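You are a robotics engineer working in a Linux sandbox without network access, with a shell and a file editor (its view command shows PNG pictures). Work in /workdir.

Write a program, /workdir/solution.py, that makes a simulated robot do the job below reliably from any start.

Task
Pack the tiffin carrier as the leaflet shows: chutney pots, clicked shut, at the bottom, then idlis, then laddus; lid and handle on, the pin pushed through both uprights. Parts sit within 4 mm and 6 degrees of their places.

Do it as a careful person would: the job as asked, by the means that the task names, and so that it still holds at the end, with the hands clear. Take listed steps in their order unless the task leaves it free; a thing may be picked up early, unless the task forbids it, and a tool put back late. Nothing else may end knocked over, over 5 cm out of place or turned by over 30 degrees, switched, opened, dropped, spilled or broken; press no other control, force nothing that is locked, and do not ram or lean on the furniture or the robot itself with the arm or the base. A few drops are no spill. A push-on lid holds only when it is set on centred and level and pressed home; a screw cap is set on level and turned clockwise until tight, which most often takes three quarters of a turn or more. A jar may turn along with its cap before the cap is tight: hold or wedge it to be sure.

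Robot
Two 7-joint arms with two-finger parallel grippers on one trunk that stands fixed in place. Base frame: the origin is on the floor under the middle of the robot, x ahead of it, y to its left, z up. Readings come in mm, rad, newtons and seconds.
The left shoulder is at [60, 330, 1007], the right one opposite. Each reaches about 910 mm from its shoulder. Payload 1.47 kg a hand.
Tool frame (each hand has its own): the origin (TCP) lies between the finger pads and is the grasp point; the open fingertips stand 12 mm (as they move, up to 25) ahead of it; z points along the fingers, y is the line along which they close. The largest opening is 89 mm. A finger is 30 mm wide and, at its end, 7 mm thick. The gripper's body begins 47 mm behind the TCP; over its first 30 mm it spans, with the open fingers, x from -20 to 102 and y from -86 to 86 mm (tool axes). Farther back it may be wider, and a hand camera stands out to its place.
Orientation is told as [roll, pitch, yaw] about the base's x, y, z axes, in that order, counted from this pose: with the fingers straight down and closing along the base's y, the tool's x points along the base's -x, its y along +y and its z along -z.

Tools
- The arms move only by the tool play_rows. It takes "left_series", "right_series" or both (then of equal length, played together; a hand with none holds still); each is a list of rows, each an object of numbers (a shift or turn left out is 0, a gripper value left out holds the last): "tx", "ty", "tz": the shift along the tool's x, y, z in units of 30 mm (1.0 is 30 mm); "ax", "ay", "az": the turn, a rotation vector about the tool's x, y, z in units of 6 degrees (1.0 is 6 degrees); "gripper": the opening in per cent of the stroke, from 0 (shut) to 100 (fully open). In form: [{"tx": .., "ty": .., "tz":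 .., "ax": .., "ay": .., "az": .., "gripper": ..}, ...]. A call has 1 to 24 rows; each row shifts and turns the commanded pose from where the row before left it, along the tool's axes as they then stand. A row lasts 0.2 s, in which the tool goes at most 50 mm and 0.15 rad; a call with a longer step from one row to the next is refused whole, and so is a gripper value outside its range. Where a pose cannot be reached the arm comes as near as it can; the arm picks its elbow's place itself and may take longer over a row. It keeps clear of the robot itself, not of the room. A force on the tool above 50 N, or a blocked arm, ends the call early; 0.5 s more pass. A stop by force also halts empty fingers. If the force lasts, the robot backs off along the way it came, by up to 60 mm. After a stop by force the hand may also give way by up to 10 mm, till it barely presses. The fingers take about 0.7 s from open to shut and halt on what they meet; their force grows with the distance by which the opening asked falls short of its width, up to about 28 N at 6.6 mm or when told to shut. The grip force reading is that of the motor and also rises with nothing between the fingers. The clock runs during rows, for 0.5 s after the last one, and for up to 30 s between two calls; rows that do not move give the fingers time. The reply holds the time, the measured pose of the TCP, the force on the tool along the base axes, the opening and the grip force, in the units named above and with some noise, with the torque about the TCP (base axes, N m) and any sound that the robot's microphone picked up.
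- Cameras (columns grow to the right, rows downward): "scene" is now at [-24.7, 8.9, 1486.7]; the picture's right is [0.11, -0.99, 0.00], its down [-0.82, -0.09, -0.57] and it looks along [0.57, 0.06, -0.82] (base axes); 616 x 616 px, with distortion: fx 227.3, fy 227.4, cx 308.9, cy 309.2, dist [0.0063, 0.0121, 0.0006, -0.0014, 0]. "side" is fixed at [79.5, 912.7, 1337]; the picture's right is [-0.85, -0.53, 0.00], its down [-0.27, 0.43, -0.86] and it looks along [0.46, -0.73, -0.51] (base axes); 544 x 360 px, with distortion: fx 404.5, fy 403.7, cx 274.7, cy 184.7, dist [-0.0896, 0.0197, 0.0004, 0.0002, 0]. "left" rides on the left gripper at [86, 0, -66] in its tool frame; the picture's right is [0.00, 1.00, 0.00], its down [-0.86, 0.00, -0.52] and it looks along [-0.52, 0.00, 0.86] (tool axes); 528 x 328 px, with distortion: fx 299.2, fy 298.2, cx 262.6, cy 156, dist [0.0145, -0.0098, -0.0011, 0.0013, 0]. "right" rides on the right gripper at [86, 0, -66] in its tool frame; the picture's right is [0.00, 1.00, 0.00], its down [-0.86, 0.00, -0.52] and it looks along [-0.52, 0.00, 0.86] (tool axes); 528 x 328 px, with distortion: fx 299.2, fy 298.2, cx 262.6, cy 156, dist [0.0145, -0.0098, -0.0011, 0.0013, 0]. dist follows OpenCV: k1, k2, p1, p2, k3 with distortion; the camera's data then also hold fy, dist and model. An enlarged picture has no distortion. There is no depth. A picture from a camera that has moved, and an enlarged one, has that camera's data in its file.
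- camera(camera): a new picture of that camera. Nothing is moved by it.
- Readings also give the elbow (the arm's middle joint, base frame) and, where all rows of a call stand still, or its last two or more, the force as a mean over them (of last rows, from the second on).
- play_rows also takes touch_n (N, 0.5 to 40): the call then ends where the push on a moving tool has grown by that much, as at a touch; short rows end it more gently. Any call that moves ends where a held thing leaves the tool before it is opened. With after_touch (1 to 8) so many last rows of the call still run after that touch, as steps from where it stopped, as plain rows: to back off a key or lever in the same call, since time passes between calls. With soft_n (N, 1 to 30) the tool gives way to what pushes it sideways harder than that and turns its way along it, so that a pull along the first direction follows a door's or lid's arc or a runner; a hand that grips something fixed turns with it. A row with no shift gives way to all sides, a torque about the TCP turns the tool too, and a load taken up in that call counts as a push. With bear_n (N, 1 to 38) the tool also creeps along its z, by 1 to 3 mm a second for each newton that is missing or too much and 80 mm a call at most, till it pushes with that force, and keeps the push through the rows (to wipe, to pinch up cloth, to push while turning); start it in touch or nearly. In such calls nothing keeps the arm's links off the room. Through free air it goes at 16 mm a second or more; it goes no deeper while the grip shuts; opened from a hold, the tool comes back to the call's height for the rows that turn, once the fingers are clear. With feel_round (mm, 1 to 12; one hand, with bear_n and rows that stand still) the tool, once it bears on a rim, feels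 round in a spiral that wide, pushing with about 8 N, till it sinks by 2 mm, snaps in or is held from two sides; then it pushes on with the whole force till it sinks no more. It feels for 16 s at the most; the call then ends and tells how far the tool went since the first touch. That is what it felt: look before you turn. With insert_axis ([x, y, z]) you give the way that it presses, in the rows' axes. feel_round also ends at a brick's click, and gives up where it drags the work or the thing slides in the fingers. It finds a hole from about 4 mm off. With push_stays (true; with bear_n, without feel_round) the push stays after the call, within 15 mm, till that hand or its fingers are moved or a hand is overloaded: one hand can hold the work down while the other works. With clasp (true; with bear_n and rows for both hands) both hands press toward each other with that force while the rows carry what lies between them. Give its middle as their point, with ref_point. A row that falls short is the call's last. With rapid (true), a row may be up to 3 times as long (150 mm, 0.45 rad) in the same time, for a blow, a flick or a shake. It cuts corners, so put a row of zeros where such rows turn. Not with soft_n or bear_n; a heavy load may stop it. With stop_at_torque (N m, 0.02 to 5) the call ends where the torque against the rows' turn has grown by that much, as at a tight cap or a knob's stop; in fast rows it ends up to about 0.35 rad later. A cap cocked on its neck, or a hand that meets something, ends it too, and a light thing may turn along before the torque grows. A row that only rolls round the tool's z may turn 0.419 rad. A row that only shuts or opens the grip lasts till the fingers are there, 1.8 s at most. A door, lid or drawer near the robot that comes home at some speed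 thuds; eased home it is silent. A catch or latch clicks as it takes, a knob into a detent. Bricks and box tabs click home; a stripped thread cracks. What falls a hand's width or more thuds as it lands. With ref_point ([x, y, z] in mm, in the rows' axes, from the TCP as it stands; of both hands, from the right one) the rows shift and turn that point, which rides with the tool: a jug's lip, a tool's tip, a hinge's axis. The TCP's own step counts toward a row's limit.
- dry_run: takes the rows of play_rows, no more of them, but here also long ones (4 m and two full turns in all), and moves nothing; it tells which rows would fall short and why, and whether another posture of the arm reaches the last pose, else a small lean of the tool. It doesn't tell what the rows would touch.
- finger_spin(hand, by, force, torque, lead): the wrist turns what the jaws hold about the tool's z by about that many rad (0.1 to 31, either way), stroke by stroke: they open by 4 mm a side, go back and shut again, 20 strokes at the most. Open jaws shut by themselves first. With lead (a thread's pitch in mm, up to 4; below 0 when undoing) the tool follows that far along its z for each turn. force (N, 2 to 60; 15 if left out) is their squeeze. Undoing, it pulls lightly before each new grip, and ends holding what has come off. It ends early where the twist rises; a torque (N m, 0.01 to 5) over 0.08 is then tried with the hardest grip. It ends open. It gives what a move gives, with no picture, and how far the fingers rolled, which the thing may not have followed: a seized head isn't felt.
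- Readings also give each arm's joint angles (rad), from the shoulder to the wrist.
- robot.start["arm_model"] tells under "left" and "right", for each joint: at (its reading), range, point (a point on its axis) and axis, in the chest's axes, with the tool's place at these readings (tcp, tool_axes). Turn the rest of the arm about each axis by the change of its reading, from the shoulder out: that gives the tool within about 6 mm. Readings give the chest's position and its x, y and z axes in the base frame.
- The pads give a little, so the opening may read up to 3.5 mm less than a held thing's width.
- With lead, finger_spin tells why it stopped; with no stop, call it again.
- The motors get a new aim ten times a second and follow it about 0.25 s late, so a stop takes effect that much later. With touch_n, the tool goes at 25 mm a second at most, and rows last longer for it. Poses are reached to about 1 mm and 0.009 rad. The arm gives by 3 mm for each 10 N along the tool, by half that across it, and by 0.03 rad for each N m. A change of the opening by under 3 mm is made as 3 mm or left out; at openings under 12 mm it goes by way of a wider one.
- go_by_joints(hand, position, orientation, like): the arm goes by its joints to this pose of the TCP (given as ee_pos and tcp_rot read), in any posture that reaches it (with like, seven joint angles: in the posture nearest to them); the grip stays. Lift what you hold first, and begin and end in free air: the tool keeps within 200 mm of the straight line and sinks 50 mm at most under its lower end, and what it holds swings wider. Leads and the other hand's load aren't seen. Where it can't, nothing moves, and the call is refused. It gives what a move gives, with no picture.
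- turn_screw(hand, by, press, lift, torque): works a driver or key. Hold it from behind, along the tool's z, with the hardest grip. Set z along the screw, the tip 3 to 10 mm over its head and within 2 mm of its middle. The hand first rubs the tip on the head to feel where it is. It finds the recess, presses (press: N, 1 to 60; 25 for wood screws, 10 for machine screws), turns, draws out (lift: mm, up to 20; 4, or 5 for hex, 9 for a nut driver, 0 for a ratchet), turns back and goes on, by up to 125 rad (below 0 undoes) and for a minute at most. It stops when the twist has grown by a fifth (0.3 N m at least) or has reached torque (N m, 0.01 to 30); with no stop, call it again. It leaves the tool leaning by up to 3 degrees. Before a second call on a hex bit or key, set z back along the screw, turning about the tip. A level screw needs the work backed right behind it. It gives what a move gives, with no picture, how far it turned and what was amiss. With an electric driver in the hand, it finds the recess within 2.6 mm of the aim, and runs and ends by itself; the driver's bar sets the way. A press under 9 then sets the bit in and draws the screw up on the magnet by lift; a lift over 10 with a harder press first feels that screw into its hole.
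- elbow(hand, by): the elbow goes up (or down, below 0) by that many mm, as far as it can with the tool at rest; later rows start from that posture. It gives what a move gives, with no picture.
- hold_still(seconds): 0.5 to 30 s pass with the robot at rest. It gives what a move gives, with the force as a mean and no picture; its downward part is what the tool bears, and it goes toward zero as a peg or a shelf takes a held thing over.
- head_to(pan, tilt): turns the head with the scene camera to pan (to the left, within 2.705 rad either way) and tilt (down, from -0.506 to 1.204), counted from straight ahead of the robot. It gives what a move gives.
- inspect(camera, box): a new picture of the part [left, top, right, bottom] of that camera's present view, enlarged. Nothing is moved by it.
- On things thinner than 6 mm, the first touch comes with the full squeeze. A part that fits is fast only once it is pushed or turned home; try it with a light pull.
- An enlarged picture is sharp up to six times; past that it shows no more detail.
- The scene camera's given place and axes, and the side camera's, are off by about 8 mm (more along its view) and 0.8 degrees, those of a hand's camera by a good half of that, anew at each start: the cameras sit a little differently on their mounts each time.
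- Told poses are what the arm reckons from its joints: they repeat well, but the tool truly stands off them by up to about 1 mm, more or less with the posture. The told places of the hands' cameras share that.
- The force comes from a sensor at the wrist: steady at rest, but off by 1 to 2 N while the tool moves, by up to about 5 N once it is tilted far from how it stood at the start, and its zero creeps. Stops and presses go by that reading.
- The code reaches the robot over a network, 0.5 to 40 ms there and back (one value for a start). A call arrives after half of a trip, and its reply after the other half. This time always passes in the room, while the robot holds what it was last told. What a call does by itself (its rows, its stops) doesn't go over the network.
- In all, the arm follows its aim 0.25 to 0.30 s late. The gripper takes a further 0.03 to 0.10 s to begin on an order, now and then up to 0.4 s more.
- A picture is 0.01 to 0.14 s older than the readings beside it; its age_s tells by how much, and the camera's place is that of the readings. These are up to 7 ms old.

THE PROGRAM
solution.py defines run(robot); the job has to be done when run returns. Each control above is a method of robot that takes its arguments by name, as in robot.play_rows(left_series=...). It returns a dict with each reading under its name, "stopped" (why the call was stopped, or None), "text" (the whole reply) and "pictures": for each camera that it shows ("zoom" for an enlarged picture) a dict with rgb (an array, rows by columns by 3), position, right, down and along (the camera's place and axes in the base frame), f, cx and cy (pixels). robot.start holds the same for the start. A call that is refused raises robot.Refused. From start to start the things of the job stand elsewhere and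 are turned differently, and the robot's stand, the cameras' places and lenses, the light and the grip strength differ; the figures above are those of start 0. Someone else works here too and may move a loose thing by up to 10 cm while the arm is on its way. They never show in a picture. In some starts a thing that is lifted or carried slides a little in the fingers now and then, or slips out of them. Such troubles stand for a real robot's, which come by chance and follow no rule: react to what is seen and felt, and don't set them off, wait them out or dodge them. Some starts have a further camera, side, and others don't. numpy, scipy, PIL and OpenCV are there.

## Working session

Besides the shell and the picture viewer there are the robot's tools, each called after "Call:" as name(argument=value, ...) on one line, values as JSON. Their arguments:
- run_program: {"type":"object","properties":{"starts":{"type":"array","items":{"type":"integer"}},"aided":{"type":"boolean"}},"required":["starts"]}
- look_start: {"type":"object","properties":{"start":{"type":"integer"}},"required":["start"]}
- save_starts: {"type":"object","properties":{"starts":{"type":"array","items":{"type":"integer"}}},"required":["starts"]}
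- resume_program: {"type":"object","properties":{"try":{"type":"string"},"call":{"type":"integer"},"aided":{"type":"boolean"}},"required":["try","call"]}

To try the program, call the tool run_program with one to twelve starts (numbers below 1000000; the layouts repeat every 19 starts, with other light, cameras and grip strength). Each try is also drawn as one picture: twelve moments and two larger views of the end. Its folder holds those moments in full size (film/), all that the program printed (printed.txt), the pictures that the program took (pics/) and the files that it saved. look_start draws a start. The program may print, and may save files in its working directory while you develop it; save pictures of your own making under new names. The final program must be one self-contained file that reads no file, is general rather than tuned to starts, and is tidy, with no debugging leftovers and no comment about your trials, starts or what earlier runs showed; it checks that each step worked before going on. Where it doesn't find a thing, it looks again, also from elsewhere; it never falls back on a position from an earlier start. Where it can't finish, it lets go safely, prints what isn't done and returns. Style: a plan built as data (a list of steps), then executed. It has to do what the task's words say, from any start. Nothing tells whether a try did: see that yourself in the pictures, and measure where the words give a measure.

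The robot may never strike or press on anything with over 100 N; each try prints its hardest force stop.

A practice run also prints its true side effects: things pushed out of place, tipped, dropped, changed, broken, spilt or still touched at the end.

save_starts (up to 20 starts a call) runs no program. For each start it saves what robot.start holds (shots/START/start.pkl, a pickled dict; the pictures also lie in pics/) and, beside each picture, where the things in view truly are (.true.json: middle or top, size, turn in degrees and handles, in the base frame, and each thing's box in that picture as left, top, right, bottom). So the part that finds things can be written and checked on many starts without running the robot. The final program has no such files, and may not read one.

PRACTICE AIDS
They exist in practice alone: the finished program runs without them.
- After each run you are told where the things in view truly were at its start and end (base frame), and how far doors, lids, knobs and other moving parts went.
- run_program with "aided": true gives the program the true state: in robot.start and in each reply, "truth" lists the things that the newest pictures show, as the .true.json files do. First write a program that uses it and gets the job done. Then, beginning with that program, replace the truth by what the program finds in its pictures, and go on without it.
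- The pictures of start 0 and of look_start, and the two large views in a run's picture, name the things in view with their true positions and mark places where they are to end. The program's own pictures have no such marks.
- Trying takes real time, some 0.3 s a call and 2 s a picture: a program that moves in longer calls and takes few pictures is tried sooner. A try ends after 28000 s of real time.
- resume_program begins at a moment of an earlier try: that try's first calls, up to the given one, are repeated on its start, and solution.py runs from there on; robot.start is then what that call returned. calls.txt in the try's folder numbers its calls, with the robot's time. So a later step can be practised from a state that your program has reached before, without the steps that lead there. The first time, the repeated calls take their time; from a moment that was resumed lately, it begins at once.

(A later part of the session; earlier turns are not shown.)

```bash
cd /workdir; cat src/b_shapes.py src/c_sight.py
```

```text
# ---------------------------------------------------------------- the parts

TIN_OUTER, TIN_INNER, TIN_HEIGHT, TIN_FLOOR, TIN_PITCH = 58.5, 55.7, 48.0, 4.0, 44.0
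FRAME_DISC, FRAME_FLOOR, FRAME_HEIGHT = 60.0, 4.0, 180.0
UPRIGHT, UPRIGHT_THICKNESS, HOLE_HEIGHT = 62.0, 3.0, 162.5
POT_RADIUS, POT_HEIGHT, CAP_RADIUS, CAP_HEIGHT = 22.0, 30.0, 24.85, 9.0
LID_RADIUS, KNOB_RADIUS, LID_HEIGHT = 58.7, 24.0, 19.0
BAR_HEIGHT, BAR_RADIUS = 50.0, 9.2
PIN_KNOB, PIN_TIP = 12.0, 162.0                # along the pin from the middle of its knob
IDLI_RADIUS, IDLI_HEIGHT, LADDU_RADIUS, LADDU_HEIGHT = 24.0, 23.0, 19.0, 35.0
TRAY = np.array([121.0, 76.0, 12.0])
LEAFLET = np.array([150.0, 211.0, 260.0])      # how far it leans back, half its width, its height


def stroke(*corners, weight=1.0, spacing=1.5):
    """Outline samples along straight lines; each row is a point, a direction and a weight."""
    corners = np.array(corners, float)
    lines = np.diff(corners, axis=0)
    lengths = np.linalg.norm(lines, axis=1)
    counts = np.maximum(np.round(lengths / spacing), 1).astype(int)
    line = np.repeat(np.arange(len(lines)), counts)
    share = (np.arange(len(line)) - (np.cumsum(counts) - counts)[line] + 0.5) / counts[line]
    return np.column_stack([corners[line] + share[:, None] * lines[line], unit(lines)[line], weight * (lengths / counts)[line]])


def circle(radius, z, spacing=2.0):
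    angles = np.linspace(0, 2 * np.pi, max(12, int(2 * np.pi * radius / spacing)), endpoint=False)
    return np.column_stack([radius * np.cos(angles), radius * np.sin(angles), np.full_like(angles, z)])


def ring(radius, z, weight=1.0):
    points = circle(radius, z)
    return np.column_stack([points, np.cross(UP, points) / radius, np.full(len(points), 2.0 * weight)])


def facing(samples, eye, sign=1):
    """The samples on that side of a round thing which faces the eye (or, with sign -1, faces away)."""
    flat = samples[:, :2]
    return samples[sign * np.sum(flat * (eye[:2] - flat), 1) > 0]


def beside_drum(samples, eye, radius, top):
    """The samples that an upright drum about the origin does not hide."""
    points = samples[:, :3]
    way = (eye - points)[:, :2] * np.clip((top - points[:, 2:]) / np.maximum(eye[2] - points[:, 2:], 1e-3), 0, 1)
    along = np.clip(-np.sum(points[:, :2] * way, 1) / (np.sum(way ** 2, 1) + 1e-9), 0, 1)
    return samples[(np.linalg.norm(points[:, :2] + along[:, None] * way, axis=1) > radius) | (points[:, 2] > top)]


def through_mouth(samples, eye, radius, top):
    """The samples that are seen through the round mouth of a vessel."""
    points = samples[:, :3]
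    crossing = points + (eye - points) * (top - points[:, 2:]) / (eye[2] - points[:, 2:])
    return samples[np.linalg.norm(crossing[:, :2], axis=1) < radius]


def contour(cloud, eye, weight=1.0):
    """The silhouette of a convex solid."""
    ahead = unit(cloud.mean(0) - eye)
    right = unit(np.cross(ahead, np.eye(3)[np.abs(ahead).argmin()]))
    rays = cloud - eye
    flat = 1e3 * np.column_stack([rays @ right, rays @ np.cross(ahead, right)]) / (rays @ ahead)[:, None]
    order = cv2.convexHull(flat.astype(np.float32), returnPoints=False).ravel()
    return stroke(*cloud[np.append(order, order[0])], weight=weight)


def slab(corners, thickness, eye, weight=1.0):
    """The visible edges of a convex plate; thickness is the vector from one face to the other."""
    front, thickness = np.array(corners, float), np.array(thickness, float)
    edges = np.roll(front, -1, 0) - front
    outward = np.cross(edges, thickness)
    outward *= np.sign(np.sum(outward * (front - front.mean(0)), 1))[:, None]
    side_seen = np.sum(outward * (eye - front), 1) > 0
    rows = []
    for face, normal in ((front, -thickness), (front + thickness, thickness)):
        face_seen = normal @ (eye - face[0]) > 0
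        rows += [stroke(a, a + edge, weight=weight) for a, edge, seen in zip(face, edges, side_seen) if seen or face_seen]
    return np.vstack(rows + [stroke(a, a + thickness, weight=weight)
                             for a, seen in zip(front, side_seen | np.roll(side_seen, 1)) if seen])


def drum(radius, bottom, top, spacing=4.0):
    """Points on the wall of an upright drum."""
    return np.vstack([circle(radius, z, spacing) for z in np.linspace(bottom, top, int((top - bottom) / spacing) + 2)])


def roller(radius, first, last, z=0.0):
    """Points on the wall of a drum that lies along x."""
    return drum(radius, first, last, 2.5)[:, ::-1] + z * UP


def block(low, high, spacing=4.0):
    """Points that fill a box."""
    axes = [np.linspace(a, b, int(abs(b - a) / spacing) + 2) for a, b in zip(low, high)]
    return np.stack(np.meshgrid(*axes), -1).reshape(-1, 3)


def bun(radius, height, fullness):
    """Points on a round piece of food."""
    levels = [circle(1.0, np.sin(a), 0.17) * [np.cos(a) ** fullness, np.cos(a) ** fullness, 1]
              for a in np.linspace(-1.5, 1.5, 19)]
    return np.vstack(levels) * [radius, radius, height / 2] + height / 2 * UP


def lathe(*profile):
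    """Points on a round thing whose profile runs through these radii and heights."""
    corners = np.array(profile, float)
    between = np.vstack([corners, (corners[1:] + corners[:-1]) / 2])
    return np.vstack([circle(radius, z, 3.0) for radius, z in between])


def rounded_rectangle(half_x, half_y, radius, z):
    angles = np.radians(np.arange(7.5, 360, 15))
    arcs = np.column_stack([np.cos(angles), np.sin(angles)])
    flat = np.sign(arcs) * [half_x - radius, half_y - radius] + radius * arcs
    return np.column_stack([flat, np.full(len(flat), z)])


def rim_outline(eye):
    return np.vstack([ring(TIN_OUTER - 0.3, TIN_HEIGHT), facing(ring(TIN_INNER - 0.2, TIN_HEIGHT, 0.7), eye),
                      facing(ring(TIN_INNER - 0.2, TIN_HEIGHT - 0.9, 0.7), eye, -1)])


def lug_outline(eye):
    plates = [slab([[sx * 58.5, y, 24], [sx * 67, y, 24], [sx * 67, y, 40], [sx * 58.5, y, 40]], [0, 1.6, 0], eye)
              for sx in (-1, 1) for y in (-11.0, 9.4)]
    samples = beside_drum(np.vstack(plates), eye, TIN_OUTER, TIN_HEIGHT)
    return samples[(samples[:, 2] > 39.9) | (np.abs(samples[:, 0]) > 66.9)]


def tin_outline(eye):
    floor = through_mouth(np.vstack([ring(53.0, 3.6, 0.5), ring(TIN_INNER, 6.0, 0.5)]), eye, TIN_INNER, TIN_HEIGHT)
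    return np.vstack([rim_outline(eye), floor, facing(ring(57.0, 6.2, 0.7), eye), lug_outline(eye)])


def upright_outline(eye, above=FRAME_FLOOR):
    """The frame's two uprights, from that height up."""
    profile = [(-8, above), (8, above), (8, 173), (3, FRAME_HEIGHT), (-3, FRAME_HEIGHT), (-8, 173)]
    samples = np.vstack([slab([[x - UPRIGHT_THICKNESS / 2, y, z] for y, z in profile], [UPRIGHT_THICKNESS, 0, 0], eye)
                         for x in (-UPRIGHT, UPRIGHT)])
    samples[:, 6] *= np.where(samples[:, 2] > 172.0, 2.0, 0.35)
    return samples[samples[:, 2] > above + 0.1]


def disc_outline(_eye):
    return ring(FRAME_DISC, FRAME_FLOOR)


def frame_outline(eye):
    return np.vstack([disc_outline(eye), upright_outline(eye)])


def pot_outline(eye):
    wall = contour(SOLIDS["pot"][0], eye)
    wall[wall[:, 2] < POT_HEIGHT - 0.1, 6] *= 0.5
    chutney = through_mouth(ring(20.3, 24.7, 0.7), eye, POT_RADIUS - 1.0, POT_HEIGHT)
    return np.vstack([wall, facing(ring(POT_RADIUS - 1.0, POT_HEIGHT), eye), chutney])


def cap_outline(eye):
    return np.vstack([contour(SOLIDS["cap"][0], eye), facing(ring(CAP_RADIUS, CAP_HEIGHT - 1.0, 0.3), eye),
                      ring(20.0, CAP_HEIGHT, 0.4)])


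def lid_outline(eye):
    edge = beside_drum(ring(LID_RADIUS, 6.0), eye, KNOB_RADIUS, LID_HEIGHT)
    return np.vstack([edge, ring(KNOB_RADIUS - 1.1, LID_HEIGHT), facing(ring(KNOB_RADIUS, 10.0, 0.5), eye)])


def plate_outline(_eye):
    """The top of the handle's plate with its two slots."""
    def oblong(x0, x1, y, weight):
        return stroke(*[[x, side * y, 3.0] for x, side in ((x0, -1), (x1, -1), (x1, 1), (x0, 1), (x0, -1))], weight=weight)

    return np.vstack([oblong(-69, 69, 15, 1.0), oblong(59.4, 64.6, 9, 1.5), oblong(-64.6, -59.4, 9, 1.5)])


def handle_outline(eye):
    return np.vstack([plate_outline(eye), contour(SOLIDS["handle"][1], eye)])


def shaft_outline(eye):
    samples = contour(SOLIDS["pin"][1], eye)
    return samples[samples[:, 0] > PIN_KNOB + 4]


def pin_outline(eye):
    return np.vstack([contour(SOLIDS["pin"][0], eye, 2.0), shaft_outline(eye)])


def tray_outline(_eye):
    corners = rounded_rectangle(*TRAY[:2], 18.0, TRAY[2])
    return stroke(*corners, corners[0], spacing=3.0)


def leaflet_outline(_eye):
    back, side, top = LEAFLET
    return stroke([back / 3, -side, top / 3], [0, -side, 0], [0, side, 0], [back / 3, side, top / 3], spacing=4.0)


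def silhouette(kind):
    return lambda eye: contour(SOLIDS[kind][0], eye)


SOLIDS = {
    "frame": [drum(FRAME_DISC, 0, FRAME_FLOOR)]
    + [block([x - 1.5, -8, 0], [x + 1.5, 8, FRAME_HEIGHT]) for x in (-UPRIGHT, UPRIGHT)],
    "tin": [np.vstack([drum(TIN_OUTER, 0, TIN_HEIGHT), drum(TIN_INNER, 20, TIN_HEIGHT, 3.0)])]
    + [block([x, -11, 24], [x + 8, 11, 40]) for x in (-67, 59)],
    "pot": [np.vstack([drum(POT_RADIUS, 24, POT_HEIGHT, 2.0), drum(POT_RADIUS, 3.5, 20), circle(18.5, 0)])],
    "cap": [drum(CAP_RADIUS, 0, CAP_HEIGHT - 1.0, 2.0)],
    "idli": [lathe((16.6, 0), (23.4, 6.5), (23.6, 14), (21.5, 17.7), (11.2, 22.9))],
    "laddu": [bun(LADDU_RADIUS, LADDU_HEIGHT, 0.76)],
    "lid": [np.vstack([drum(LID_RADIUS, 0, 6), circle(42, 9, 5)]), drum(KNOB_RADIUS, 10, LID_HEIGHT)],
    "handle": [block([-69, -15, 0], [69, 15, 3]), roller(BAR_RADIUS, -30, 30, BAR_HEIGHT)]
    + [block([x - 2, -12, 3], [x + 2, 12, BAR_HEIGHT]) for x in (-44, 44)],
    "pin": [roller(7.6, -PIN_KNOB, PIN_KNOB),
            np.vstack([roller(2.3, PIN_KNOB, PIN_TIP - 4), roller(0.6, PIN_TIP - 0.1, PIN_TIP)])],
    "tray": [tray_outline(None)[:, :3]],
    "wall": [block([-400, 0, 0], [400, 0, 420], 12.0)],
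    "leaflet": [block([0, -1, 0], [1, 1, 0], 0.04) @ [LEAFLET * [1, 0, 1], LEAFLET * [0, 1, 0], [0, 0, 0]]],
}
OUTLINES = {
    "frame": frame_outline, "tin": tin_outline, "pot": pot_outline, "cap": cap_outline,
    "idli": silhouette("idli"), "laddu": silhouette("laddu"), "lid": lid_outline, "handle": handle_outline,
    "pin": pin_outline, "tray": tray_outline, "leaflet": leaflet_outline,
}
TWO_PARTS = {"tin": (rim_outline, lug_outline), "frame": (disc_outline, upright_outline)}
FOOD = ("idli", "laddu")
SMALL = ("pot", "cap", *FOOD)
ROUND = (*SMALL, "lid")


def finger_boxes(opening):
    """The moving parts of the gripper in the tool frame, each as its lowest and highest corner."""
    half, tip = opening / 2, tip_ahead(opening)
    parts = [(15.5, half, half + 6.7, tip - 40, tip), (8, half, half + 14, tip - 40, tip - 7),
             (14, half - 4, half + 17, tip - 56, tip - 38), (10, half, half + 28, tip - 66, tip - 52),
             (6, half, half + 46, tip - 84, tip - 62)]
    return np.array([[[-x, min(side * y0, side * y1), z0], [x, max(side * y0, side * y1), z1]]
                     for x, y0, y1, z0, z1 in parts for side in (-1, 1)])


BODY_BOXES = np.array([                        # the rest of the hand: body, flange, camera, its stalk, cable box
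    [[-24, -52, -70], [29.5, 52, -49]], [[-27, -50, -90], [31, 50, -70]], [[-32, -48, -115], [33.5, 48, -90]],
    [[-38, -46, -290], [38, 46, -115]], [[72, -15, -104], [110, 15, -65]], [[33, -12, -130], [85, 12, -88]],
    [[-59, -16, -120], [-33, 16, -83]]])


def finger_outline(opening):
    """The silhouette of the two fingertips, as their own camera sees it."""
    half, tip = opening / 2, tip_ahead(opening)

    def plate(half_x, radius, end, y0, y1):
        flat = rounded_rectangle(half_x, 30.0, radius, 0.0)
        return np.vstack([np.column_stack([flat[:, 0], np.full(len(flat), y), flat[:, 1] + end - 30]) for y in (y0, y1)])

    def outline(eye):
        rows = []
        for side in (-1, 1):
            rubber = contour(plate(15.0, 3.0, tip - 1, side * half, side * (half + 1.5)), eye)
            metal = contour(plate(16.0, 4.0, tip, side * (half + 1.5), side * (half + 6.5)), eye)
            rows.append(rubber[(np.abs(rubber[:, 1]) < half + 0.1) & (rubber[:, 2] > tip - 25)])
            rows.append(metal[(np.abs(metal[:, 1]) > half + 1.6) & (metal[:, 2] > tip - 14)])
        return np.vstack(rows)

    return outline


# ---------------------------------------------------------------- pictures

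def sample(image, spots):
    """The image's values at these pixels, interpolated; 0 outside of it."""
    flat = np.asarray(spots, np.float32).reshape(-1, 2)
    rows = -(-len(flat) // 1024)
    padded = np.resize(flat, (rows, 1024, 2))
    values = cv2.remap(image, padded[..., 0], padded[..., 1], cv2.INTER_LINEAR)
    return values.reshape(rows * 1024, -1)[:len(flat)].reshape(spots.shape[:-1] + image.shape[2:])


def edge_tensor(rgb, sigma):
    """Per pixel, how the colour changes along x, along both and along y, in units of the picture's grain."""
    smooth = cv2.GaussianBlur(np.log(rgb + 12.0), (0, 0), sigma)
    dx, dy = cv2.Sobel(smooth, -1, 1, 0), cv2.Sobel(smooth, -1, 0, 1)
    tensor = np.dstack([(a * b).sum(-1) for a, b in ((dx, dx), (dx, dy), (dy, dy))])
    energy = (tensor[..., 0] + tensor[..., 2])[rgb.max(-1) > 0]
    return tensor / np.float32(max(np.median(energy), 0.004 / sigma ** 2))


def chroma(rgb):
    """Logarithms of red against green, of blue against green, and of green."""
    light = np.log(cv2.GaussianBlur(rgb, (0, 0), 1.0) + 4.0)
    return np.dstack([light[..., 0] - light[..., 1], light[..., 2] - light[..., 1], light[..., 1]])


def table_colour(pictures):
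    """The commonest greenish colour in these pictures: the table's, as their camera shows it."""
    colours = np.vstack([chroma(rgb)[::3, ::3].reshape(-1, 3) for rgb in pictures])
    colours = colours[(colours[:, 0] < -0.02) & (np.abs(colours[:, 1] + 0.2) < 0.3) & (colours[:, 2] > 3.3)]
    counts, *edges = np.histogram2d(colours[:, 0], colours[:, 1], 100, [[-0.8, 0.2]] * 2)
    peak = np.unravel_index(cv2.GaussianBlur(counts, (0, 0), 2.0).argmax(), counts.shape)
    middle = [edge[index] for edge, index in zip(edges, peak)]
    return np.median(colours[np.linalg.norm(colours[:, :2] - middle, axis=1) < 0.08], 0)


COLOURS = {                                    # tests on the chroma, counted from the table's
    "table": lambda r, b, g: (np.abs(r) < 0.095) & (np.abs(b) < 0.13) & (g > -1.2),
    "cap": lambda r, b, g: (r > 0.75) & (b > -0.2),
    "laddu": lambda r, b, g: (r > 0.36) & (b < -0.4),
    "pot": lambda r, b, g: (r < 0.07) & (b + r < -0.17) & (b < -0.1),
    "tray": lambda r, b, g: (b > 0.25) & (b - r > 0.25),
    "pale": lambda r, b, g: (np.abs(r - 0.24) < 0.15) & (np.abs(b - 0.1) < 0.2) & (g > -0.6),
    "black": lambda r, b, g: ((np.abs(r - 0.2) < 0.15) & (np.abs(b - 0.14) < 0.18)) * np.clip(-2.0 * g, 0, 1),
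}


class View:
    """An undistorted picture with its camera's pose (x right, y down, z along)."""

    def __init__(self, picture, mounting=None, table=None):
        u, _, v = np.linalg.svd(np.array([picture["right"], picture["down"], picture["along"]], float).T)
        self.told = Pose(picture["position"], u @ v)
        self.camera = self.told * mounting if mounting else self.told
        self.f, self.centre = picture["f"], np.array([picture["cx"], picture["cy"]])
        self.rgb = np.asarray(picture["rgb"], np.float32)
        self.table, self.tool, self.opening = table, None, None
        self.clear = np.zeros(self.rgb.shape[:2], np.uint8)
        self.clear[3:-3, 3:-3] = 1
        self.tensors = {}

    def pixels(self, points):
        local = (np.asarray(points, float) - self.camera.p) @ self.camera.R
        return self.centre + self.f * local[..., :2] / np.maximum(local[..., 2:], 1.0)

    def grain(self, place):
        """How many mm a pixel covers at that place."""
        return max((place - self.camera.p) @ self.camera.R[:, 2], 30.0) / self.f

    def on_plane(self, pixels, z):
        """Where the rays through these pixels meet the level plane at height z."""
        flat = (np.asarray(pixels, float) - self.centre) / self.f
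        rays = np.concatenate([flat, np.ones_like(flat[..., :1])], -1) @ self.camera.R.T
        return self.camera.p + rays * (z - self.camera.p[2]) / rays[..., 2:]

    def from_above(self, chart, z, image=None):
        """The picture redrawn on a chart, true for what lies at height z; black where unseen."""
        image = self.rgb if image is None else image.astype(np.float32)
        fineness = chart.scale / self.grain(chart.place(np.array(chart.shape[::-1]) / 2, z))
        image = cv2.GaussianBlur(image, (0, 0), 0.4 * fineness) if fineness > 1.3 else image
        return sample(image, self.pixels(chart.grid(z)))

    def tints(self):
        """The chroma counted from the table's, and the brightness from that of the table nearby."""
        r, b, g = np.moveaxis(chroma(self.rgb) - self.table, -1, 0)
        bare = np.float32(COLOURS["table"](r, b, g))
        light, share = (cv2.blur(cv2.blur(layer, (91, 91)), (61, 61)) for layer in (g * bare, bare))
        return r, b, g - light / (share + 0.005)

    def coloured(self, name):
        return np.float32(COLOURS[name](*self.tints)) * self.clear

    def hide(self, solids, margin=1.0):
        """Leaves out what these convex solids cover, and a margin round them."""
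        for cloud in solids:
            hull = cv2.convexHull(np.clip(self.pixels(cloud), -5000, 5000).astype(np.int32))
            cv2.fillConvexPoly(self.clear, hull, 0)
            cv2.polylines(self.clear, [hull], True, 0, 1 + int(2 * margin / self.grain(cloud.mean(0))))

    def confine(self, cloud):
        """Leaves out all that lies round these points."""
        hull = cv2.convexHull(np.clip(self.pixels(cloud), -5000, 5000).astype(np.int32))
        self.clear &= cv2.fillConvexPoly(np.zeros_like(self.clear), hull, 1)

    def shows(self, points):
        return sample(self.clear, self.pixels(points)) > 0

    def contrast(self, spots, normals, sigma):
        """How strongly an edge runs through these pixels, across these directions."""
        if sigma not in self.tensors:
            self.tensors[sigma] = edge_tensor(self.rgb, sigma)
        xx, xy, yy = np.moveaxis(sample(self.tensors[sigma], spots), -1, 0)
        across = np.maximum(xx * normals[..., 0] ** 2 + 2 * xy * normals.prod(-1) + yy * normals[..., 1] ** 2, 0)
        along = np.maximum(xx + yy - across, 0)
        return np.maximum(np.sqrt(across) - 0.8 * np.sqrt(along), 0)

    def trace(self, points, directions):
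        """Pixels of outline samples, and the unit normals there."""
        spots = self.pixels(points)
        ahead = self.pixels(points + 0.05 * directions) - spots + 1e-9
        return spots, unit(ahead[..., ::-1] * [1, -1])


class Chart:
    """A grid over the table: columns run along x, rows along y."""

    def __init__(self, low, high, scale):
        self.low, self.scale = np.array(low[:2], float), scale
        self.shape = tuple(np.ceil((np.array(high[:2]) - self.low) / scale).astype(int)[::-1])

    @staticmethod
    def around(place, radius, scale):
        return Chart(np.array(place[:2]) - radius, np.array(place[:2]) + radius, scale)

    def place(self, cell, z):
        flat = self.low + self.scale * np.asarray(cell, float)
        return np.concatenate([flat, np.full_like(flat[..., :1], z)], -1)

    def grid(self, z):
        return self.place(np.dstack(np.meshgrid(np.arange(self.shape[1]), np.arange(self.shape[0]))), z)


def disc_kernel(radius):
    size = 2 * int(round(radius)) + 1
    return cv2.getStructuringElement(cv2.MORPH_ELLIPSE, (size, size))


# ---------------------------------------------------------------- fitting outlines

ON_TABLE = (20, 20, 0, 0, 0, 10)               # how freely a fit may shift (mm) and turn (degrees)
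UNTURNED = (20, 20, 0, 0, 0, 0)


def search(view, outline, poses, shifts=((0, 0, 0),), step=1.5):
    """Of these poses, each shifted in all these ways, the one at which an outline lies on the most edges."""
    sigma = min((1.0, 1.6, 2.5, 4.0, 6.5), key=lambda s: abs(s - 0.55 * step / view.grain(poses[0].p)))
    shifts, best = np.array(shifts, float), (-1.0, poses[0])
    for start in poses:
        samples = outline(start.inverse()(view.camera.p))
        samples = samples[::1 + len(samples) // 200]
        points = start(samples[:, :3])
        spots = view.pixels(points + shifts[:, None])
        normals = view.trace(points, samples[:, 3:6] @ start.R.T)[1]
        found = np.where(sample(view.clear, spots) > 0, np.tanh(view.contrast(spots, normals, sigma) / 3.0), 0.15)
        scores = found @ samples[:, 6] / (samples[:, 6].sum() + 1e-6)
        if scores.max() > best[0]:
            best = (scores.max(), start.shifted(shifts[scores.argmax()]))
    return best[1]


def spun(pose, turn, step=2.0):
    """The pose turned about its own z, by up to that much either way."""
    return [Pose(pose.p, pose.R @ turned(yaw)) for yaw in step * np.arange(-(turn // step), turn // step + 1)]


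def square(reach, step, axes=((1, 0, 0), (0, 1, 0))):
    """Shifts that cover a square, or as many dimensions as there are axes."""
    ticks = step * np.arange(-round(reach / step), round(reach / step) + 1)
    return np.array(list(itertools.product(ticks, repeat=len(axes)))) @ np.array(axes, float)


def nearest_edges(view, samples, pose, reach):
    """For each outline sample: its pixel, its normal, how far off the edge lies, and how clear that edge is."""
    spots, normals = view.trace(pose(samples[:, :3]), samples[:, 3:6] @ pose.R.T)
    offsets = np.arange(-np.ceil(reach) - 0.5, np.ceil(reach) + 0.6, 0.5)
    profile = view.contrast(spots[:, None] + offsets[:, None] * normals[:, None], normals[:, None], 1.0)
    before, here, after = profile[:, :-2], profile[:, 1:-1], profile[:, 2:]
    peaks = np.where((here > before) & (here >= after), np.tanh(here / 3.0) ** 2, 0.0)
    pick = (np.arange(len(spots)), (peaks * (1 + 0.1 * np.log1p(here)) / (1 + (offsets[1:-1] / reach) ** 2 * 2)).argmax(1))
    fine = 0.25 * (before[pick] - after[pick]) / np.minimum(before[pick] - 2 * here[pick] + after[pick], -1e-6)
    return spots, normals, offsets[1:-1][pick[1]] + np.clip(fine, -0.25, 0.25), peaks[pick]


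def fit(views, outline, pose, freedom, reach=2.5, leeway=0.6, pivot=None):
    """Draws an outline onto the nearest edges in these views. Freedom is told in the axes of the pivot, or the pose.

    Returns the pose, the share of the outline in view that lies on edges, and the share that is in view.
    """
    free, pivot = np.flatnonzero(freedom), pivot or pose
    from_pivot = pivot.inverse() * pose
    spread, values = np.array(freedom, float)[free], np.zeros(len(free))

    def moved(change):
        full = np.zeros(6)
        full[free] = change
        return pivot * Pose(full[:3], Rotation.from_rotvec(full[3:], degrees=True).as_matrix()) * from_pivot

    for span in (reach, reach, reach / 2, leeway, leeway, leeway):
        now, tally = moved(values), np.zeros(3)
        probes = [moved(values + 0.05 * axis) for axis in np.eye(len(free))]
        normal_matrix, pull = np.diag(spread ** -2.0), -values / spread ** 2
        for view in views:
            samples = outline(now.inverse()(view.camera.p))
            tally[2] += samples[:, 6].sum()
            samples = samples[view.shows(now(samples[:, :3]))]
            if len(samples) == 0:
                continue
            grain = view.grain(now(samples[:, :3]).mean(0))
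            width = max(span / grain, 1.0)
            spots, normals, offsets, clarity = nearest_edges(view, samples, now, 1.5 * width)
            slopes = np.column_stack([np.sum((view.pixels(p(samples[:, :3])) - spots) * normals, 1) / 0.05 for p in probes])
            weights = samples[:, 6] * clarity / (1 + (1.5 * offsets / width) ** 2) * grain ** 2 / 1.5
            normal_matrix += slopes.T @ (weights[:, None] * slopes)
            pull += slopes.T @ (weights * offsets)
            tally[:2] += [samples[:, 6] @ (clarity * (np.abs(offsets) <= max(width, 1.4))), samples[:, 6].sum()]
        values = values + np.linalg.solve(normal_matrix, pull)
    return moved(values), tally[0] / (tally[1] + 1e-6), tally[1] / (tally[2] + 1e-6)


# ---------------------------------------------------------------- calibration

def speckle(view, chart, z):
    """The table's fine texture from above, and where it is seen."""
    seen = (view.from_above(chart, z, view.coloured("table")) > 0.5).astype(np.uint8)
    seen = cv2.erode(cv2.morphologyEx(seen, cv2.MORPH_CLOSE, disc_kernel(1)), disc_kernel(3)).astype(np.float32)
    light = np.log(view.from_above(chart, z).sum(-1) + 3.0) * seen

    def mean(sigma):
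        return cv2.GaussianBlur(light, (0, 0), sigma) / (cv2.GaussianBlur(seen, (0, 0), sigma) + 1e-3)

    return np.clip(mean(0.9) - mean(4.0), -0.05, 0.05) * seen, seen


def same_spots(first, second, reach, half=22):
    """Pairs of chart cells at which two speckle images show the same patch."""
    pairs, edge = [], half + reach
    for row, column in itertools.product(*(range(edge, n - edge, 32) for n in first[0].shape)):
        patch = np.s_[row - half:row + half + 1, column - half:column + half + 1]
        if min(first[1][patch].mean(), second[1][patch].mean()) < 0.9:
            continue
        surround = second[0][row - edge:row + edge + 1, column - edge:column + edge + 1]
        match = cv2.matchTemplate(surround, first[0][patch], cv2.TM_CCOEFF_NORMED)
        _, best, _, (u, v) = cv2.minMaxLoc(match)
        if best > 0.35 and 0 < min(u, v) and max(u, v) < 2 * reach:
            below = np.array([match[v, u - 1], match[v - 1, u]])
            above = np.array([match[v, u + 1], match[v + 1, u]])
            peak = np.array([u, v]) + 0.5 * (below - above) / (below - 2 * best + above)
            pairs.append([[column, row], peak - reach + [column, row]])
    return np.array(pairs, float).reshape(-1, 2, 2)


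def fingertips_seen(view, first_time):
    """The point between the fingertips, in the axes of the camera that shows them."""
    outline, pose = finger_outline(view.opening), view.tool
    if first_time:
        pose = search(view, outline, [pose], square(12, 1.5, view.camera.R.T))
    pose, support, _ = fit([view], outline, pose, (20, 20, 20, 0, 0, 0), reach=1.5, leeway=0.3)
    if support < 0.5:
        raise Trouble("a hand camera does not show its fingers clearly")
    return view.camera.inverse()(pose([0, 0, tip_ahead(view.opening)]))


def align(pairs, target, apply, guess, spread, reach, radius=260.0):
    """Finds the values for which the pairs of views agree on the table round target.

    apply(values) sets the views' cameras accordingly and returns the table's height.
    """
    def misfit(values):
        z = apply(values)
        gaps = [(a.on_plane(here, z) - b.on_plane(there, z))[:, :2].ravel() for a, b, here, there in links]
        return np.concatenate(gaps + [values / spread])

    chart, height, links = Chart.around(target, radius, 1.15), apply(guess), []
    textures = {view: speckle(view, chart, height) for view in set(itertools.chain(*pairs))}
    for a, b in pairs:
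        spots = chart.place(same_spots(textures[a], textures[b], reach), height)
        if len(spots) > 3:
            links.append((a, b, a.pixels(spots[:, 0]), b.pixels(spots[:, 1])))
    if len(links) < 4:
        raise Trouble("too little of the table was seen to calibrate a camera")
    for scale in (6.0, 2.0, 0.7):
        guess = least_squares(misfit, guess, loss="cauchy", f_scale=scale).x
    if np.median(np.abs(misfit(guess))) > 1.0:
        raise Trouble("the views of the table do not agree")
    return guess


def calibrate_hand(views, fingers, target):
    """How a hand camera sits on its mount, and the table's height.

    The view of the fingers fixes the camera's place; views of one spot from several sides fix its turn.
    """
    def apply(values):
        turn = Rotation.from_rotvec(values[:3] / 300.0).as_matrix()
        for view in [*views, fingers]:
            view.camera = view.told * Pose(truly - turn @ seen, turn)
        return target[2] + values[3]

    truly, found = fingers.told.inverse()(fingers.tool([0, 0, tip_ahead(fingers.opening)])), np.zeros(4)
    for reach in (20, 4):
        seen = fingertips_seen(fingers, first_time=reach > 4)
        found = align(list(itertools.combinations(views, 2)), target, apply, found, 10.0, reach)
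        height = apply(found)
    return fingers.told.inverse() * fingers.camera, height


def calibrate_head(tiles, views, target):
    """How the head camera sits on its mount, from what it shares with calibrated views."""
    def apply(values):
        for tile in tiles:
            tile.camera = tile.told * Pose(values[:3], Rotation.from_rotvec(values[3:] / 600.0).as_matrix())
        return target[2]

    found = np.zeros(6)
    for reach in (36, 4):
        found = align(list(itertools.product(tiles, views)), target, apply, found, 8.0, reach, 520.0)
    apply(found)
    return tiles[0].told.inverse() * tiles[0].camera
```

```bash
cd /workdir; cat src/d_scan.py dev/harness.py; cat dev/sum.py; cat dev/lg.sh; cat dev/sub.py
```

```text
# ---------------------------------------------------------------- finding things

@dataclass(eq=False)
class Thing:
    kind: str
    pose: Pose
    packed: bool = False

    @property
    def solids(self):
        return [self.pose(cloud) for cloud in SOLIDS[self.kind]]

    @property
    def footprint(self):
        return cv2.convexHull(np.vstack(self.solids)[:, :2].astype(np.float32))

    def gap_to(self, place):
        """How far a place lies outside of the thing, seen from above."""
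        return -cv2.pointPolygonTest(self.footprint, (float(place[0]), float(place[1])), True)


@dataclass(frozen=True)
class Sign:
    """The patch of colour that gives a kind of thing away."""
    colour: str
    half_size: tuple                           # a radius, or half a length and half a width
    height: float
    count: int = 1                             # how many such things there are
    yaws: tuple = (0,)                         # how the patch may be turned
    doubt: tuple = (8.0, 0.0)                  # how far off (mm, degrees) the patch may tell the pose
    origin: tuple = (0, 0, 0)                  # the thing's origin, from the table under the patch
    sure: float = 0.5                          # the share of its outline that has to lie on edges


SIGNS = {
    "leaflet": Sign("pale", (16, LEAFLET[1]), 0, yaws=tuple(range(-30, 31, 3)), doubt=(10, 4), origin=(-16, 0, 0), sure=0.4),
    "tray": Sign("tray", TRAY[:2], TRAY[2], yaws=tuple(range(0, 180, 6)), doubt=(8, 4), sure=0.2),
    "tin": Sign("pale", (56,), TIN_HEIGHT, 3, doubt=(12, 90)),
    "lid": Sign("pale", (58,), 6, doubt=(12, 0), sure=0.55),
    "frame": Sign("pale", (60,), FRAME_FLOOR, doubt=(12, 90), sure=0.55),
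    "cap": Sign("cap", (25,), 5, 3),
    "laddu": Sign("laddu", (19,), 21, 3, origin=(0, 0, 4)),
    "pot": Sign("pot", (20,), POT_HEIGHT, 3, doubt=(5, 0), sure=0.25),
    "idli": Sign("pale", (24,), 16, 3, origin=(0, 0, 4), sure=0.65),
    "handle": Sign("black", (30, 10), BAR_HEIGHT, yaws=tuple(range(0, 180, 10)), doubt=(21, 12), sure=0.45),
    "pin": Sign("black", (9,), 16, doubt=(9, 180), origin=(0, 0, 16), sure=0.5),
}


def colour_chart(views, chart, colour, z):
    """Where that colour lies at height z, and where any of the views sees."""
    seen = np.array([view.from_above(chart, z, view.clear) for view in views])
    found = np.array([view.from_above(chart, z, view.coloured(colour)) for view in views])
    return found.sum(0) / (seen.sum(0) + 1e-3) * seen.max(0), seen.max(0)


def table_top(views, z):
    """The corners of the table's top, as far as the views show it."""
    chart = Chart([100, -900], [1000, 900], 4.0)
    green = (colour_chart(views, chart, "table", z)[0] > 0.5).astype(np.uint8)
    patches = cv2.findContours(cv2.morphologyEx(green, cv2.MORPH_OPEN, disc_kernel(2)),
                               cv2.RETR_EXTERNAL, cv2.CHAIN_APPROX_NONE)[0]
    if not patches:
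        raise Trouble("the table is not in sight")
    hull = cv2.convexHull(max(patches, key=cv2.contourArea))
    return chart.place(hull[:, 0], z)


def patches(views, sign, top, most):
    """Poses over the table at which a patch of the sign's colour and shape shows, the best first."""
    chart, z = Chart(top.min(0) - 40, top.max(0) + 40, 2.0 if min(sign.half_size) < 15 else 3.0), top[0, 2]
    found, seen = colour_chart(views, chart, sign.colour, z + sign.height)
    ticks = chart.scale * np.arange(-(n := int(np.linalg.norm(sign.half_size) / chart.scale) + 5), n + 1)
    cells, scores = np.dstack(np.meshgrid(ticks, ticks)), []
    for yaw in sign.yaws:
        flat = np.abs(cells @ turned(yaw)[:2, :2])
        outside = (np.linalg.norm(flat, axis=-1, keepdims=True) if len(sign.half_size) == 1 else flat) - sign.half_size
        inner, outer = (cv2.filter2D(found, -1, kernel) / np.maximum(cv2.filter2D(seen, -1, kernel), 0.6 * kernel.sum())
                        for kernel in (np.float32(outside.max(-1) < 0), np.float32(np.abs(outside.max(-1) - 7) < 5)))
        scores.append(inner - 0.7 * outer)
    over_table = cv2.fillConvexPoly(np.zeros(chart.shape, np.uint8), np.int32((top[:, :2] - chart.low) / chart.scale), 1)
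    away_from_ends = cv2.erode(over_table, np.ones((1 + 2 * int(sign.height / chart.scale), 1)))
    best, poses = np.max(scores, 0) * away_from_ends, []
    while len(poses) < most and best.max() > 0.2:
        row, column = np.unravel_index(best.argmax(), best.shape)
        yaw = sign.yaws[np.argmax([score[row, column] for score in scores])]
        poses.append(standing(chart.place([column, row], z), yaw) * Pose(sign.origin))
        cv2.circle(best, (int(column), int(row)), int(1.3 * max(sign.half_size) / chart.scale), 0, -1)
    return poses


def best_view(views, points):
    return max(views, key=lambda view: view.shows(points).mean() / view.grain(points.mean(0)) ** 0.2)


def colour_share(views, kind, pose):
    """How much of the thing's telling patch has its colour, as far as it is in view."""
    sign = SIGNS[kind]
    spots = pose(0.6 * square(1.0, 0.25) * [sign.half_size[0], sign.half_size[-1], 0] + sign.height * UP - sign.origin)
    coloured = sum(sample(view.coloured(sign.colour), view.pixels(spots)).sum() for view in views)
    return (coloured + 1) / (sum(view.shows(spots).sum() for view in views) + 1)


def centre(views, outline, pose, reach):
    """Fits a round outline that lies within reach of that pose, at its height."""
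    view, step = best_view(views, pose(outline(1e4 * UP)[:, :3])), float(np.clip(reach / 5, 1.5, 3.0))
    pose = search(view, outline, [pose], square(reach, step), step)
    pose = search(view, outline, [pose], square(step, step / 3), step / 3)
    return fit(views, outline, pose, UNTURNED, step / 1.5)


def locate(views, kind, pose, reach, turn):
    """Measures a thing that lies within reach (mm) and turn (degrees) of that pose; also returns how sure that is."""
    outline, view = OUTLINES[kind], best_view(views, pose(np.vstack(SOLIDS[kind])[::10]))
    step = float(np.clip(reach / 5, 1.5, 3.0))
    if kind in ROUND:
        pose, support, share = centre(views, outline, pose, reach)
    elif kind in TWO_PARTS:
        pose, support, _ = centre(views, TWO_PARTS[kind][0], pose, reach)
        if support < 0.4:
            return pose, 0.0
        pose, support, share = fit(views, outline, search(view, TWO_PARTS[kind][1], spun(pose, turn)), ON_TABLE, 1.5)
    else:
        pose, support, share = fit(views, outline, search(view, outline, spun(pose, turn), square(reach, step), step), ON_TABLE)
    return pose, support * min(1.0, 4 * share * len(views), 4 * colour_share(views, kind, pose))


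def in_fingers(view, kind, pose, pivot):
    """Measures a held thing, which may have slid or have turned about the pivot's y; also returns how sure that is."""
    outline, freedom = OUTLINES[kind], np.array([3, 1, 3, 1, 8, 1]) * (1, 1, 1, kind == "tin", kind not in FOOD, kind not in ROUND)
    pitches = [pivot * Pose([0, 0, 0], turned(pitch=pitch)) * pivot.inverse() * pose for pitch in range(-24, 25, 4)]
    far = search(view, outline, [pose] if kind in FOOD else pitches, square(9.0, 1.5, [pivot.R[:, 0], UP]))
    unmoved, near, far = (fit([view], outline, start, free, 1.5, 0.4, pivot) for start, free in (
        (pose, freedom * (1, 1, 0, 1, kind not in SMALL, 1)), (pose, freedom), (far, freedom)))
    moved = far if far[1] > near[1] + 0.05 else near
    slight = abs((moved[0] * pose.inverse())(pivot.p)[2] - pivot.p[2]) < 2.0 and moved[0].angle_to(pose) < 3.0
    found, support, _ = unmoved if slight or moved[1] < unmoved[1] + (0.06 if kind in ("pot", "cap") else 0.15) else moved
    if kind in FOOD and np.linalg.norm(found.p - pose.p) < 2.4:       # no two pieces have quite the same shape
        found = pose
    return found, support * min(1.0, 4 * colour_share([view], kind, found))


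def scan(views, top, wanted, known=()):
    """The things that the views show over top, besides the known ones; wanted tells how many of each kind."""
    def vacant(pose):
        return all(other.gap_to(pose.p) > 0 for other in [*known, *things]
                   if other.kind != "tray" and (other.kind != "tin" or kind not in SMALL))

    things = []
    for kind, count in wanted.items():
        sign = SIGNS[kind]
        guesses = patches(views, sign, top, count + (5 if sign.colour in ("pale", "black") else 1)) if count else []
        found = [locate(views, kind, guess, *sign.doubt) for guess in guesses if vacant(guess)]
        for pose, sureness in sorted(found, key=lambda candidate: -candidate[1]):
            if sureness > sign.sure and count and vacant(pose):
                things.append(Thing(kind, pose))
                count -= 1
                for view in views if kind == "leaflet" else ():
                    view.hide(things[-1].solids, 3.0)
    return things

# ======== development only ========
import re,pickle,time,sys,os,traceback
np.set_printoptions(precision=1,suppress=True,linewidth=200)
LOG=open('log.txt','w'); VIEWS=[]; STATE={}; KIN=[]
def log(*a): print(*a,file=LOG,flush=True)
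def dump(name,v):
    pickle.dump(dict(rgb=v.rgb.astype(np.uint8),C=v.camera.p,R=v.camera.R,tC=v.told.p,tR=v.told.R,f=v.f,c=v.centre,tool=(v.tool.p,v.tool.R) if v.tool is not None else None,opening=v.opening,table=v.table,clear=v.clear,fits=getattr(v,'fits',{}),world=getattr(v,'world',None),truth=getattr(v,'truth',None),args=getattr(v,'args',None)),open(name+'.pkl','wb'))
def snap(job): return [(t.kind,t.pose.p.copy(),t.pose.R.copy(),t.packed) for t in job.world.things] if job.world else None
def flush():
    os.makedirs('v',exist_ok=True)
    for v in VIEWS: dump('v/%03d'%v.n,v)
    del VIEWS[:]; pickle.dump(dict(calls=KIN,start={k:v for k,v in STATE['job'].eyes.robot.start.items() if k!='pictures'}),open('kin.pkl','wb'))
class Spy:
    def __init__(s,r): s.r=r; s.start=r.start; s.Refused=r.Refused; s.n=0; s.truth=None; s.t=0
    def __getattr__(s,name):
        def f(**k):
            s.n+=1; r=getattr(s.r,name)(**k); s.t=r.get('t',s.t)
            if 'truth' in r: s.truth=r['truth']
            t=[l[:75] for l in r['text'].split('\n') if not l.startswith(('left_','right_','chest','head','t:','left joints','right joints','hardest press','stops so far'))]
            t=[re.sub(r'\((left|right) hand\): |the force on the tool changed by as much.*','',l) for l in t]
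            h='left' if 'left_series' in k or k.get('hand')=='left' else 'right' if 'right_series' in k or k.get('hand')=='right' else None
            o={a:b for a,b in k.items() if 'series' not in a}
            if h: KIN.append(dict(n=s.n,name=name,h=h,rows=k.get(h+'_series'),q=r[h+'_joint angles'],elbow=r[h+'_elbow'],p=r[h+'_ee_pos'],rot=r[h+'_tcp_rot'],stopped=r['stopped']))
            if h: log(s.n,name[:4],h[0],len(k.get(h+'_series',[])),o or '','t',r['t'],np.array(r[h+'_ee_pos']),np.degrees(r[h+'_tcp_rot'])[::-1],'F',np.array(r[h+'_force']),'w',r[h+'_width'],r[h+'_gripper_force'],'E%d,%d,%d'%tuple(r[h+'_elbow']),t or '')
            elif name=='hold_still': log(s.n,'hold',r['left_force'],r['left_gripper_force'],r['right_force'],r['right_gripper_force'],t or '')
            elif name!='inspect': log(s.n,name,o)
            return r
        return f
_take=Eyes.take
def take(s,camera,box=None,**k):
    v=_take(s,camera,box,**k); v.n=s.robot.n; v.fits={}; v.truth=s.robot.truth; v.world=snap(STATE['job']); VIEWS.append(v); log(v.n,'PIC',camera); return v
Eyes.take=take
_bh=Eyes.by_hand
def bh(s,arm,*a,**k):
    v=_bh(s,arm,*a,**k); log(v.n,'PIC aim',v.tool.p-arm.aim.p); return v
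Eyes.by_hand=bh
_fit=fit
def versus(p,name):
    T=STATE['job'].eyes.robot.truth
    if not T: return ''
    T=T['things'] if isinstance(T,dict) else T; q=p([74.5,0,0]) if name[:3] in('pin','sha') else p.p
    t=min(T,key=lambda t:np.linalg.norm(np.array([*t['centre'][:2],t['foot_top_z'][0]])-q)); e=q-[*t['centre'][:2],t['foot_top_z'][0]]
    return f"ERR {t['name'].split()[-1]} {e} {wrap(p.yaw-t['yaw'],180):.0f} tilt {t['tilt']}" if np.linalg.norm(e)<25 else ''
def fit(views,outline,pose,freedom,reach=2.5,leeway=0.6,pivot=None):
    p,su,sh=_fit(views,outline,pose,freedom,reach,leeway,pivot); name=getattr(outline,'__name__',None) or outline.func.__name__
    if not {'scan','in_fingers'}&{f.name for f in traceback.extract_stack(limit=6)}:
        log('    fit',name[:-8] or name,p.p,'yaw %.1f tilt %.1f'%(p.yaw,p.tilt),'d',p.p-pose.p,'sup %.2f share %.2f'%(su,sh),versus(p,name))
        for v in views:
            if hasattr(v,'fits'): v.fits[name,sys._getframe(1).f_code.co_name]=p(outline(p.inverse()(v.camera.p))[:,:3])
    return p,su,sh
_if=in_fingers
def in_fingers(view,kind,pose,pivot):
    p,su=_if(view,kind,pose,pivot); view.fits[kind+'_held','']=p(OUTLINES[kind](p.inverse()(view.camera.p))[:,:3])
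    view.args=dict(kind=kind,pose=(pose.p,pose.R),pivot=(pivot.p,pivot.R),out=(p.p,p.R))
    log('    held',kind,'moved',pivot.R.T@(p.p-pose.p),'turn',np.degrees(pivot.R.T@Rotation.from_matrix(p.R@pose.R.T).as_rotvec()),'sure %.2f'%su,versus(p,kind),'WAS',versus(pose,kind)[4:]); return p,su
_ck=Job._check
def ck(s,arm,thing,step):
    try: _ck(s,arm,thing,step)
    finally:
        T=s.eyes.robot.truth; w=s.world; seat=Pose([*(w.tier if step.kind in SMALL else w.frame).pose.p[:2],w.z],w.frame.pose.R)*step.spot
        msg=['  CHECK',step.name,'seen',seat.inverse()(thing.pose.p)]
        if T:
            T=T['things'] if isinstance(T,dict) else T; F=[t for t in T if 'frame' in t['name']]; q=thing.pose([74.5,0,0]) if step.kind=='pin' else thing.pose.p
            at=lambda t:np.array([*t['centre'][:2],t['foot_top_z'][0]]); t=min(T,key=lambda t:np.linalg.norm(at(t)-q))
            if F:
                f=standing(at(F[0]),w.frame.pose.yaw+wrap(F[0]['yaw']-w.frame.pose.yaw,180)); msg+=['TRUE',(f*step.spot).inverse()(at(t)),'yaw %.1f'%wrap(t['yaw']-f.yaw,180),'tilt',t['tilt']]
        log(*msg)
Job._check=ck
_feel=Arm.feel
def feel(s,*a,**k):
    r=_feel(s,*a,**k); log('    short %.1f'%r); return r
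Arm.feel=feel
_pm=plan_move
def plan_move(world,arms,thing,place):
    t=time.process_time(); m=_pm(world,arms,thing,place)
    log('  plan',thing.kind,thing.pose.p,m and (m.arm.side,tool_angles(thing.pose*m.grasp),tool_angles(place*m.spin*m.grasp),round(m.cost,1)),round(time.process_time()-t,1),'s'); return m
Plan=plan_move
_co=carry_out
def carry_out(job,step):
    STATE['job']=job; r=job.eyes.robot; log('=====',PLAN.index(step),step.name,'call',r.n,'t',r.t,'cpu',round(time.process_time()))
    if job.world: pickle.dump(dict(things=snap(job),top=job.world.top,mounting={k:(m.p,m.R) for k,m in job.eyes.mounting.items()},tint=job.eyes.tint,head=(job.eyes.head.p,job.eyes.head.R),lenses={k:{a:(np.zeros(np.shape(b),bool) if a=='rgb' else b) for a,b in l.items()} for k,l in job.eyes.lenses.items()},call=r.n,arms=[(a.shoulder,a.sense) for a in job.arms]),open('state%02d.pkl'%PLAN.index(step),'wb'))
    try: return _co(job,step)
    finally: flush()
_ti=Trouble.__init__
def ti(s,*a): _ti(s,*a); log('!!! TROUBLE',*a)
Trouble.__init__=ti
_run=run
def run(robot):
    robot=Spy(robot)
    if not RESUME:
        if STOP: del PLAN[STOP:]
        return _run(robot)
    job=Job(robot); d=pickle.load(open(RESUME,'rb')); k=int(RESUME[-6:-4])
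    job.world=World(d['top']); job.world.things=[Thing(a,Pose(p,R),b) for a,p,R,b in d['things']]
    job.eyes.mounting={c:Pose(*m) for c,m in d['mounting'].items()}; job.eyes.tint=d['tint']; job.eyes.head=Pose(*d['head']); job.eyes.lenses=d['lenses']
    for step in PLAN[k:STOP or None]:
        if not carry_out(job,step): print('failed'); return
import sys,glob,re,os
# sum.py RUNPREFIX : troubles and large errors
for d in sorted(glob.glob(f'/workdir/runs/{sys.argv[1]}*')):
    L=open(d+'/log.txt').read().split('\n'); step=None; out=[]; last=0; worst=[]
    for l in L:
        if l.startswith('====='): step=l.split()[1]; t=l.split(' t ')[-1]
        m=re.match(r'(\d+) ',l); last=m.group(1) if m else last
        if 'TROUBLE' in l: out.append(f'   [{step}@{last}] '+l[12:110])
        m=re.search(r'CHECK (.*) seen \[(.*?)\](?: TRUE \[(.*?)\])?',l)
        if m:
            s=[float(x) for x in m.group(2).split()]; tr=[float(x) for x in m.group(3).split()] if m.group(3) else None
            if tr and step=='20': tr[0]-=74.5
            f=lambda a:'%.1f'%((a[0]**2+a[1]**2)**.5)
            worst.append(f"{step}:{f(s)}"+(f"/{f(tr)}" if tr and step not in '678' else ''))
    print(os.path.basename(d),'last step',step,t); print('  ',' '.join(worst)); print('\n'.join(out)) if out else 0
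#!/bin/bash
# lg.sh RUN_START fromstep [maxlines]
awk -v s="$2" '/^=====/{on=($2==s)} on' /workdir/runs/$1/log.txt | sed -e 's/  */ /g; s/\[ /[/g; s/ \]/]/g; s/'"'touch_n': "'/T/; s/ tilt 0\.0//; s/ tilt 0$//; s/ share/ sh/' | grep -v ' PIC ' | cut -c1-${4:-170} | head -${3:-60}
def sub(f,a,b):
    f='/workdir/'+(f if '/' in f else 'src/'+f); s=open(f).read(); assert s.count(a)==1,(f,s.count(a),a); open(f,'w').write(s.replace(a,b))
```

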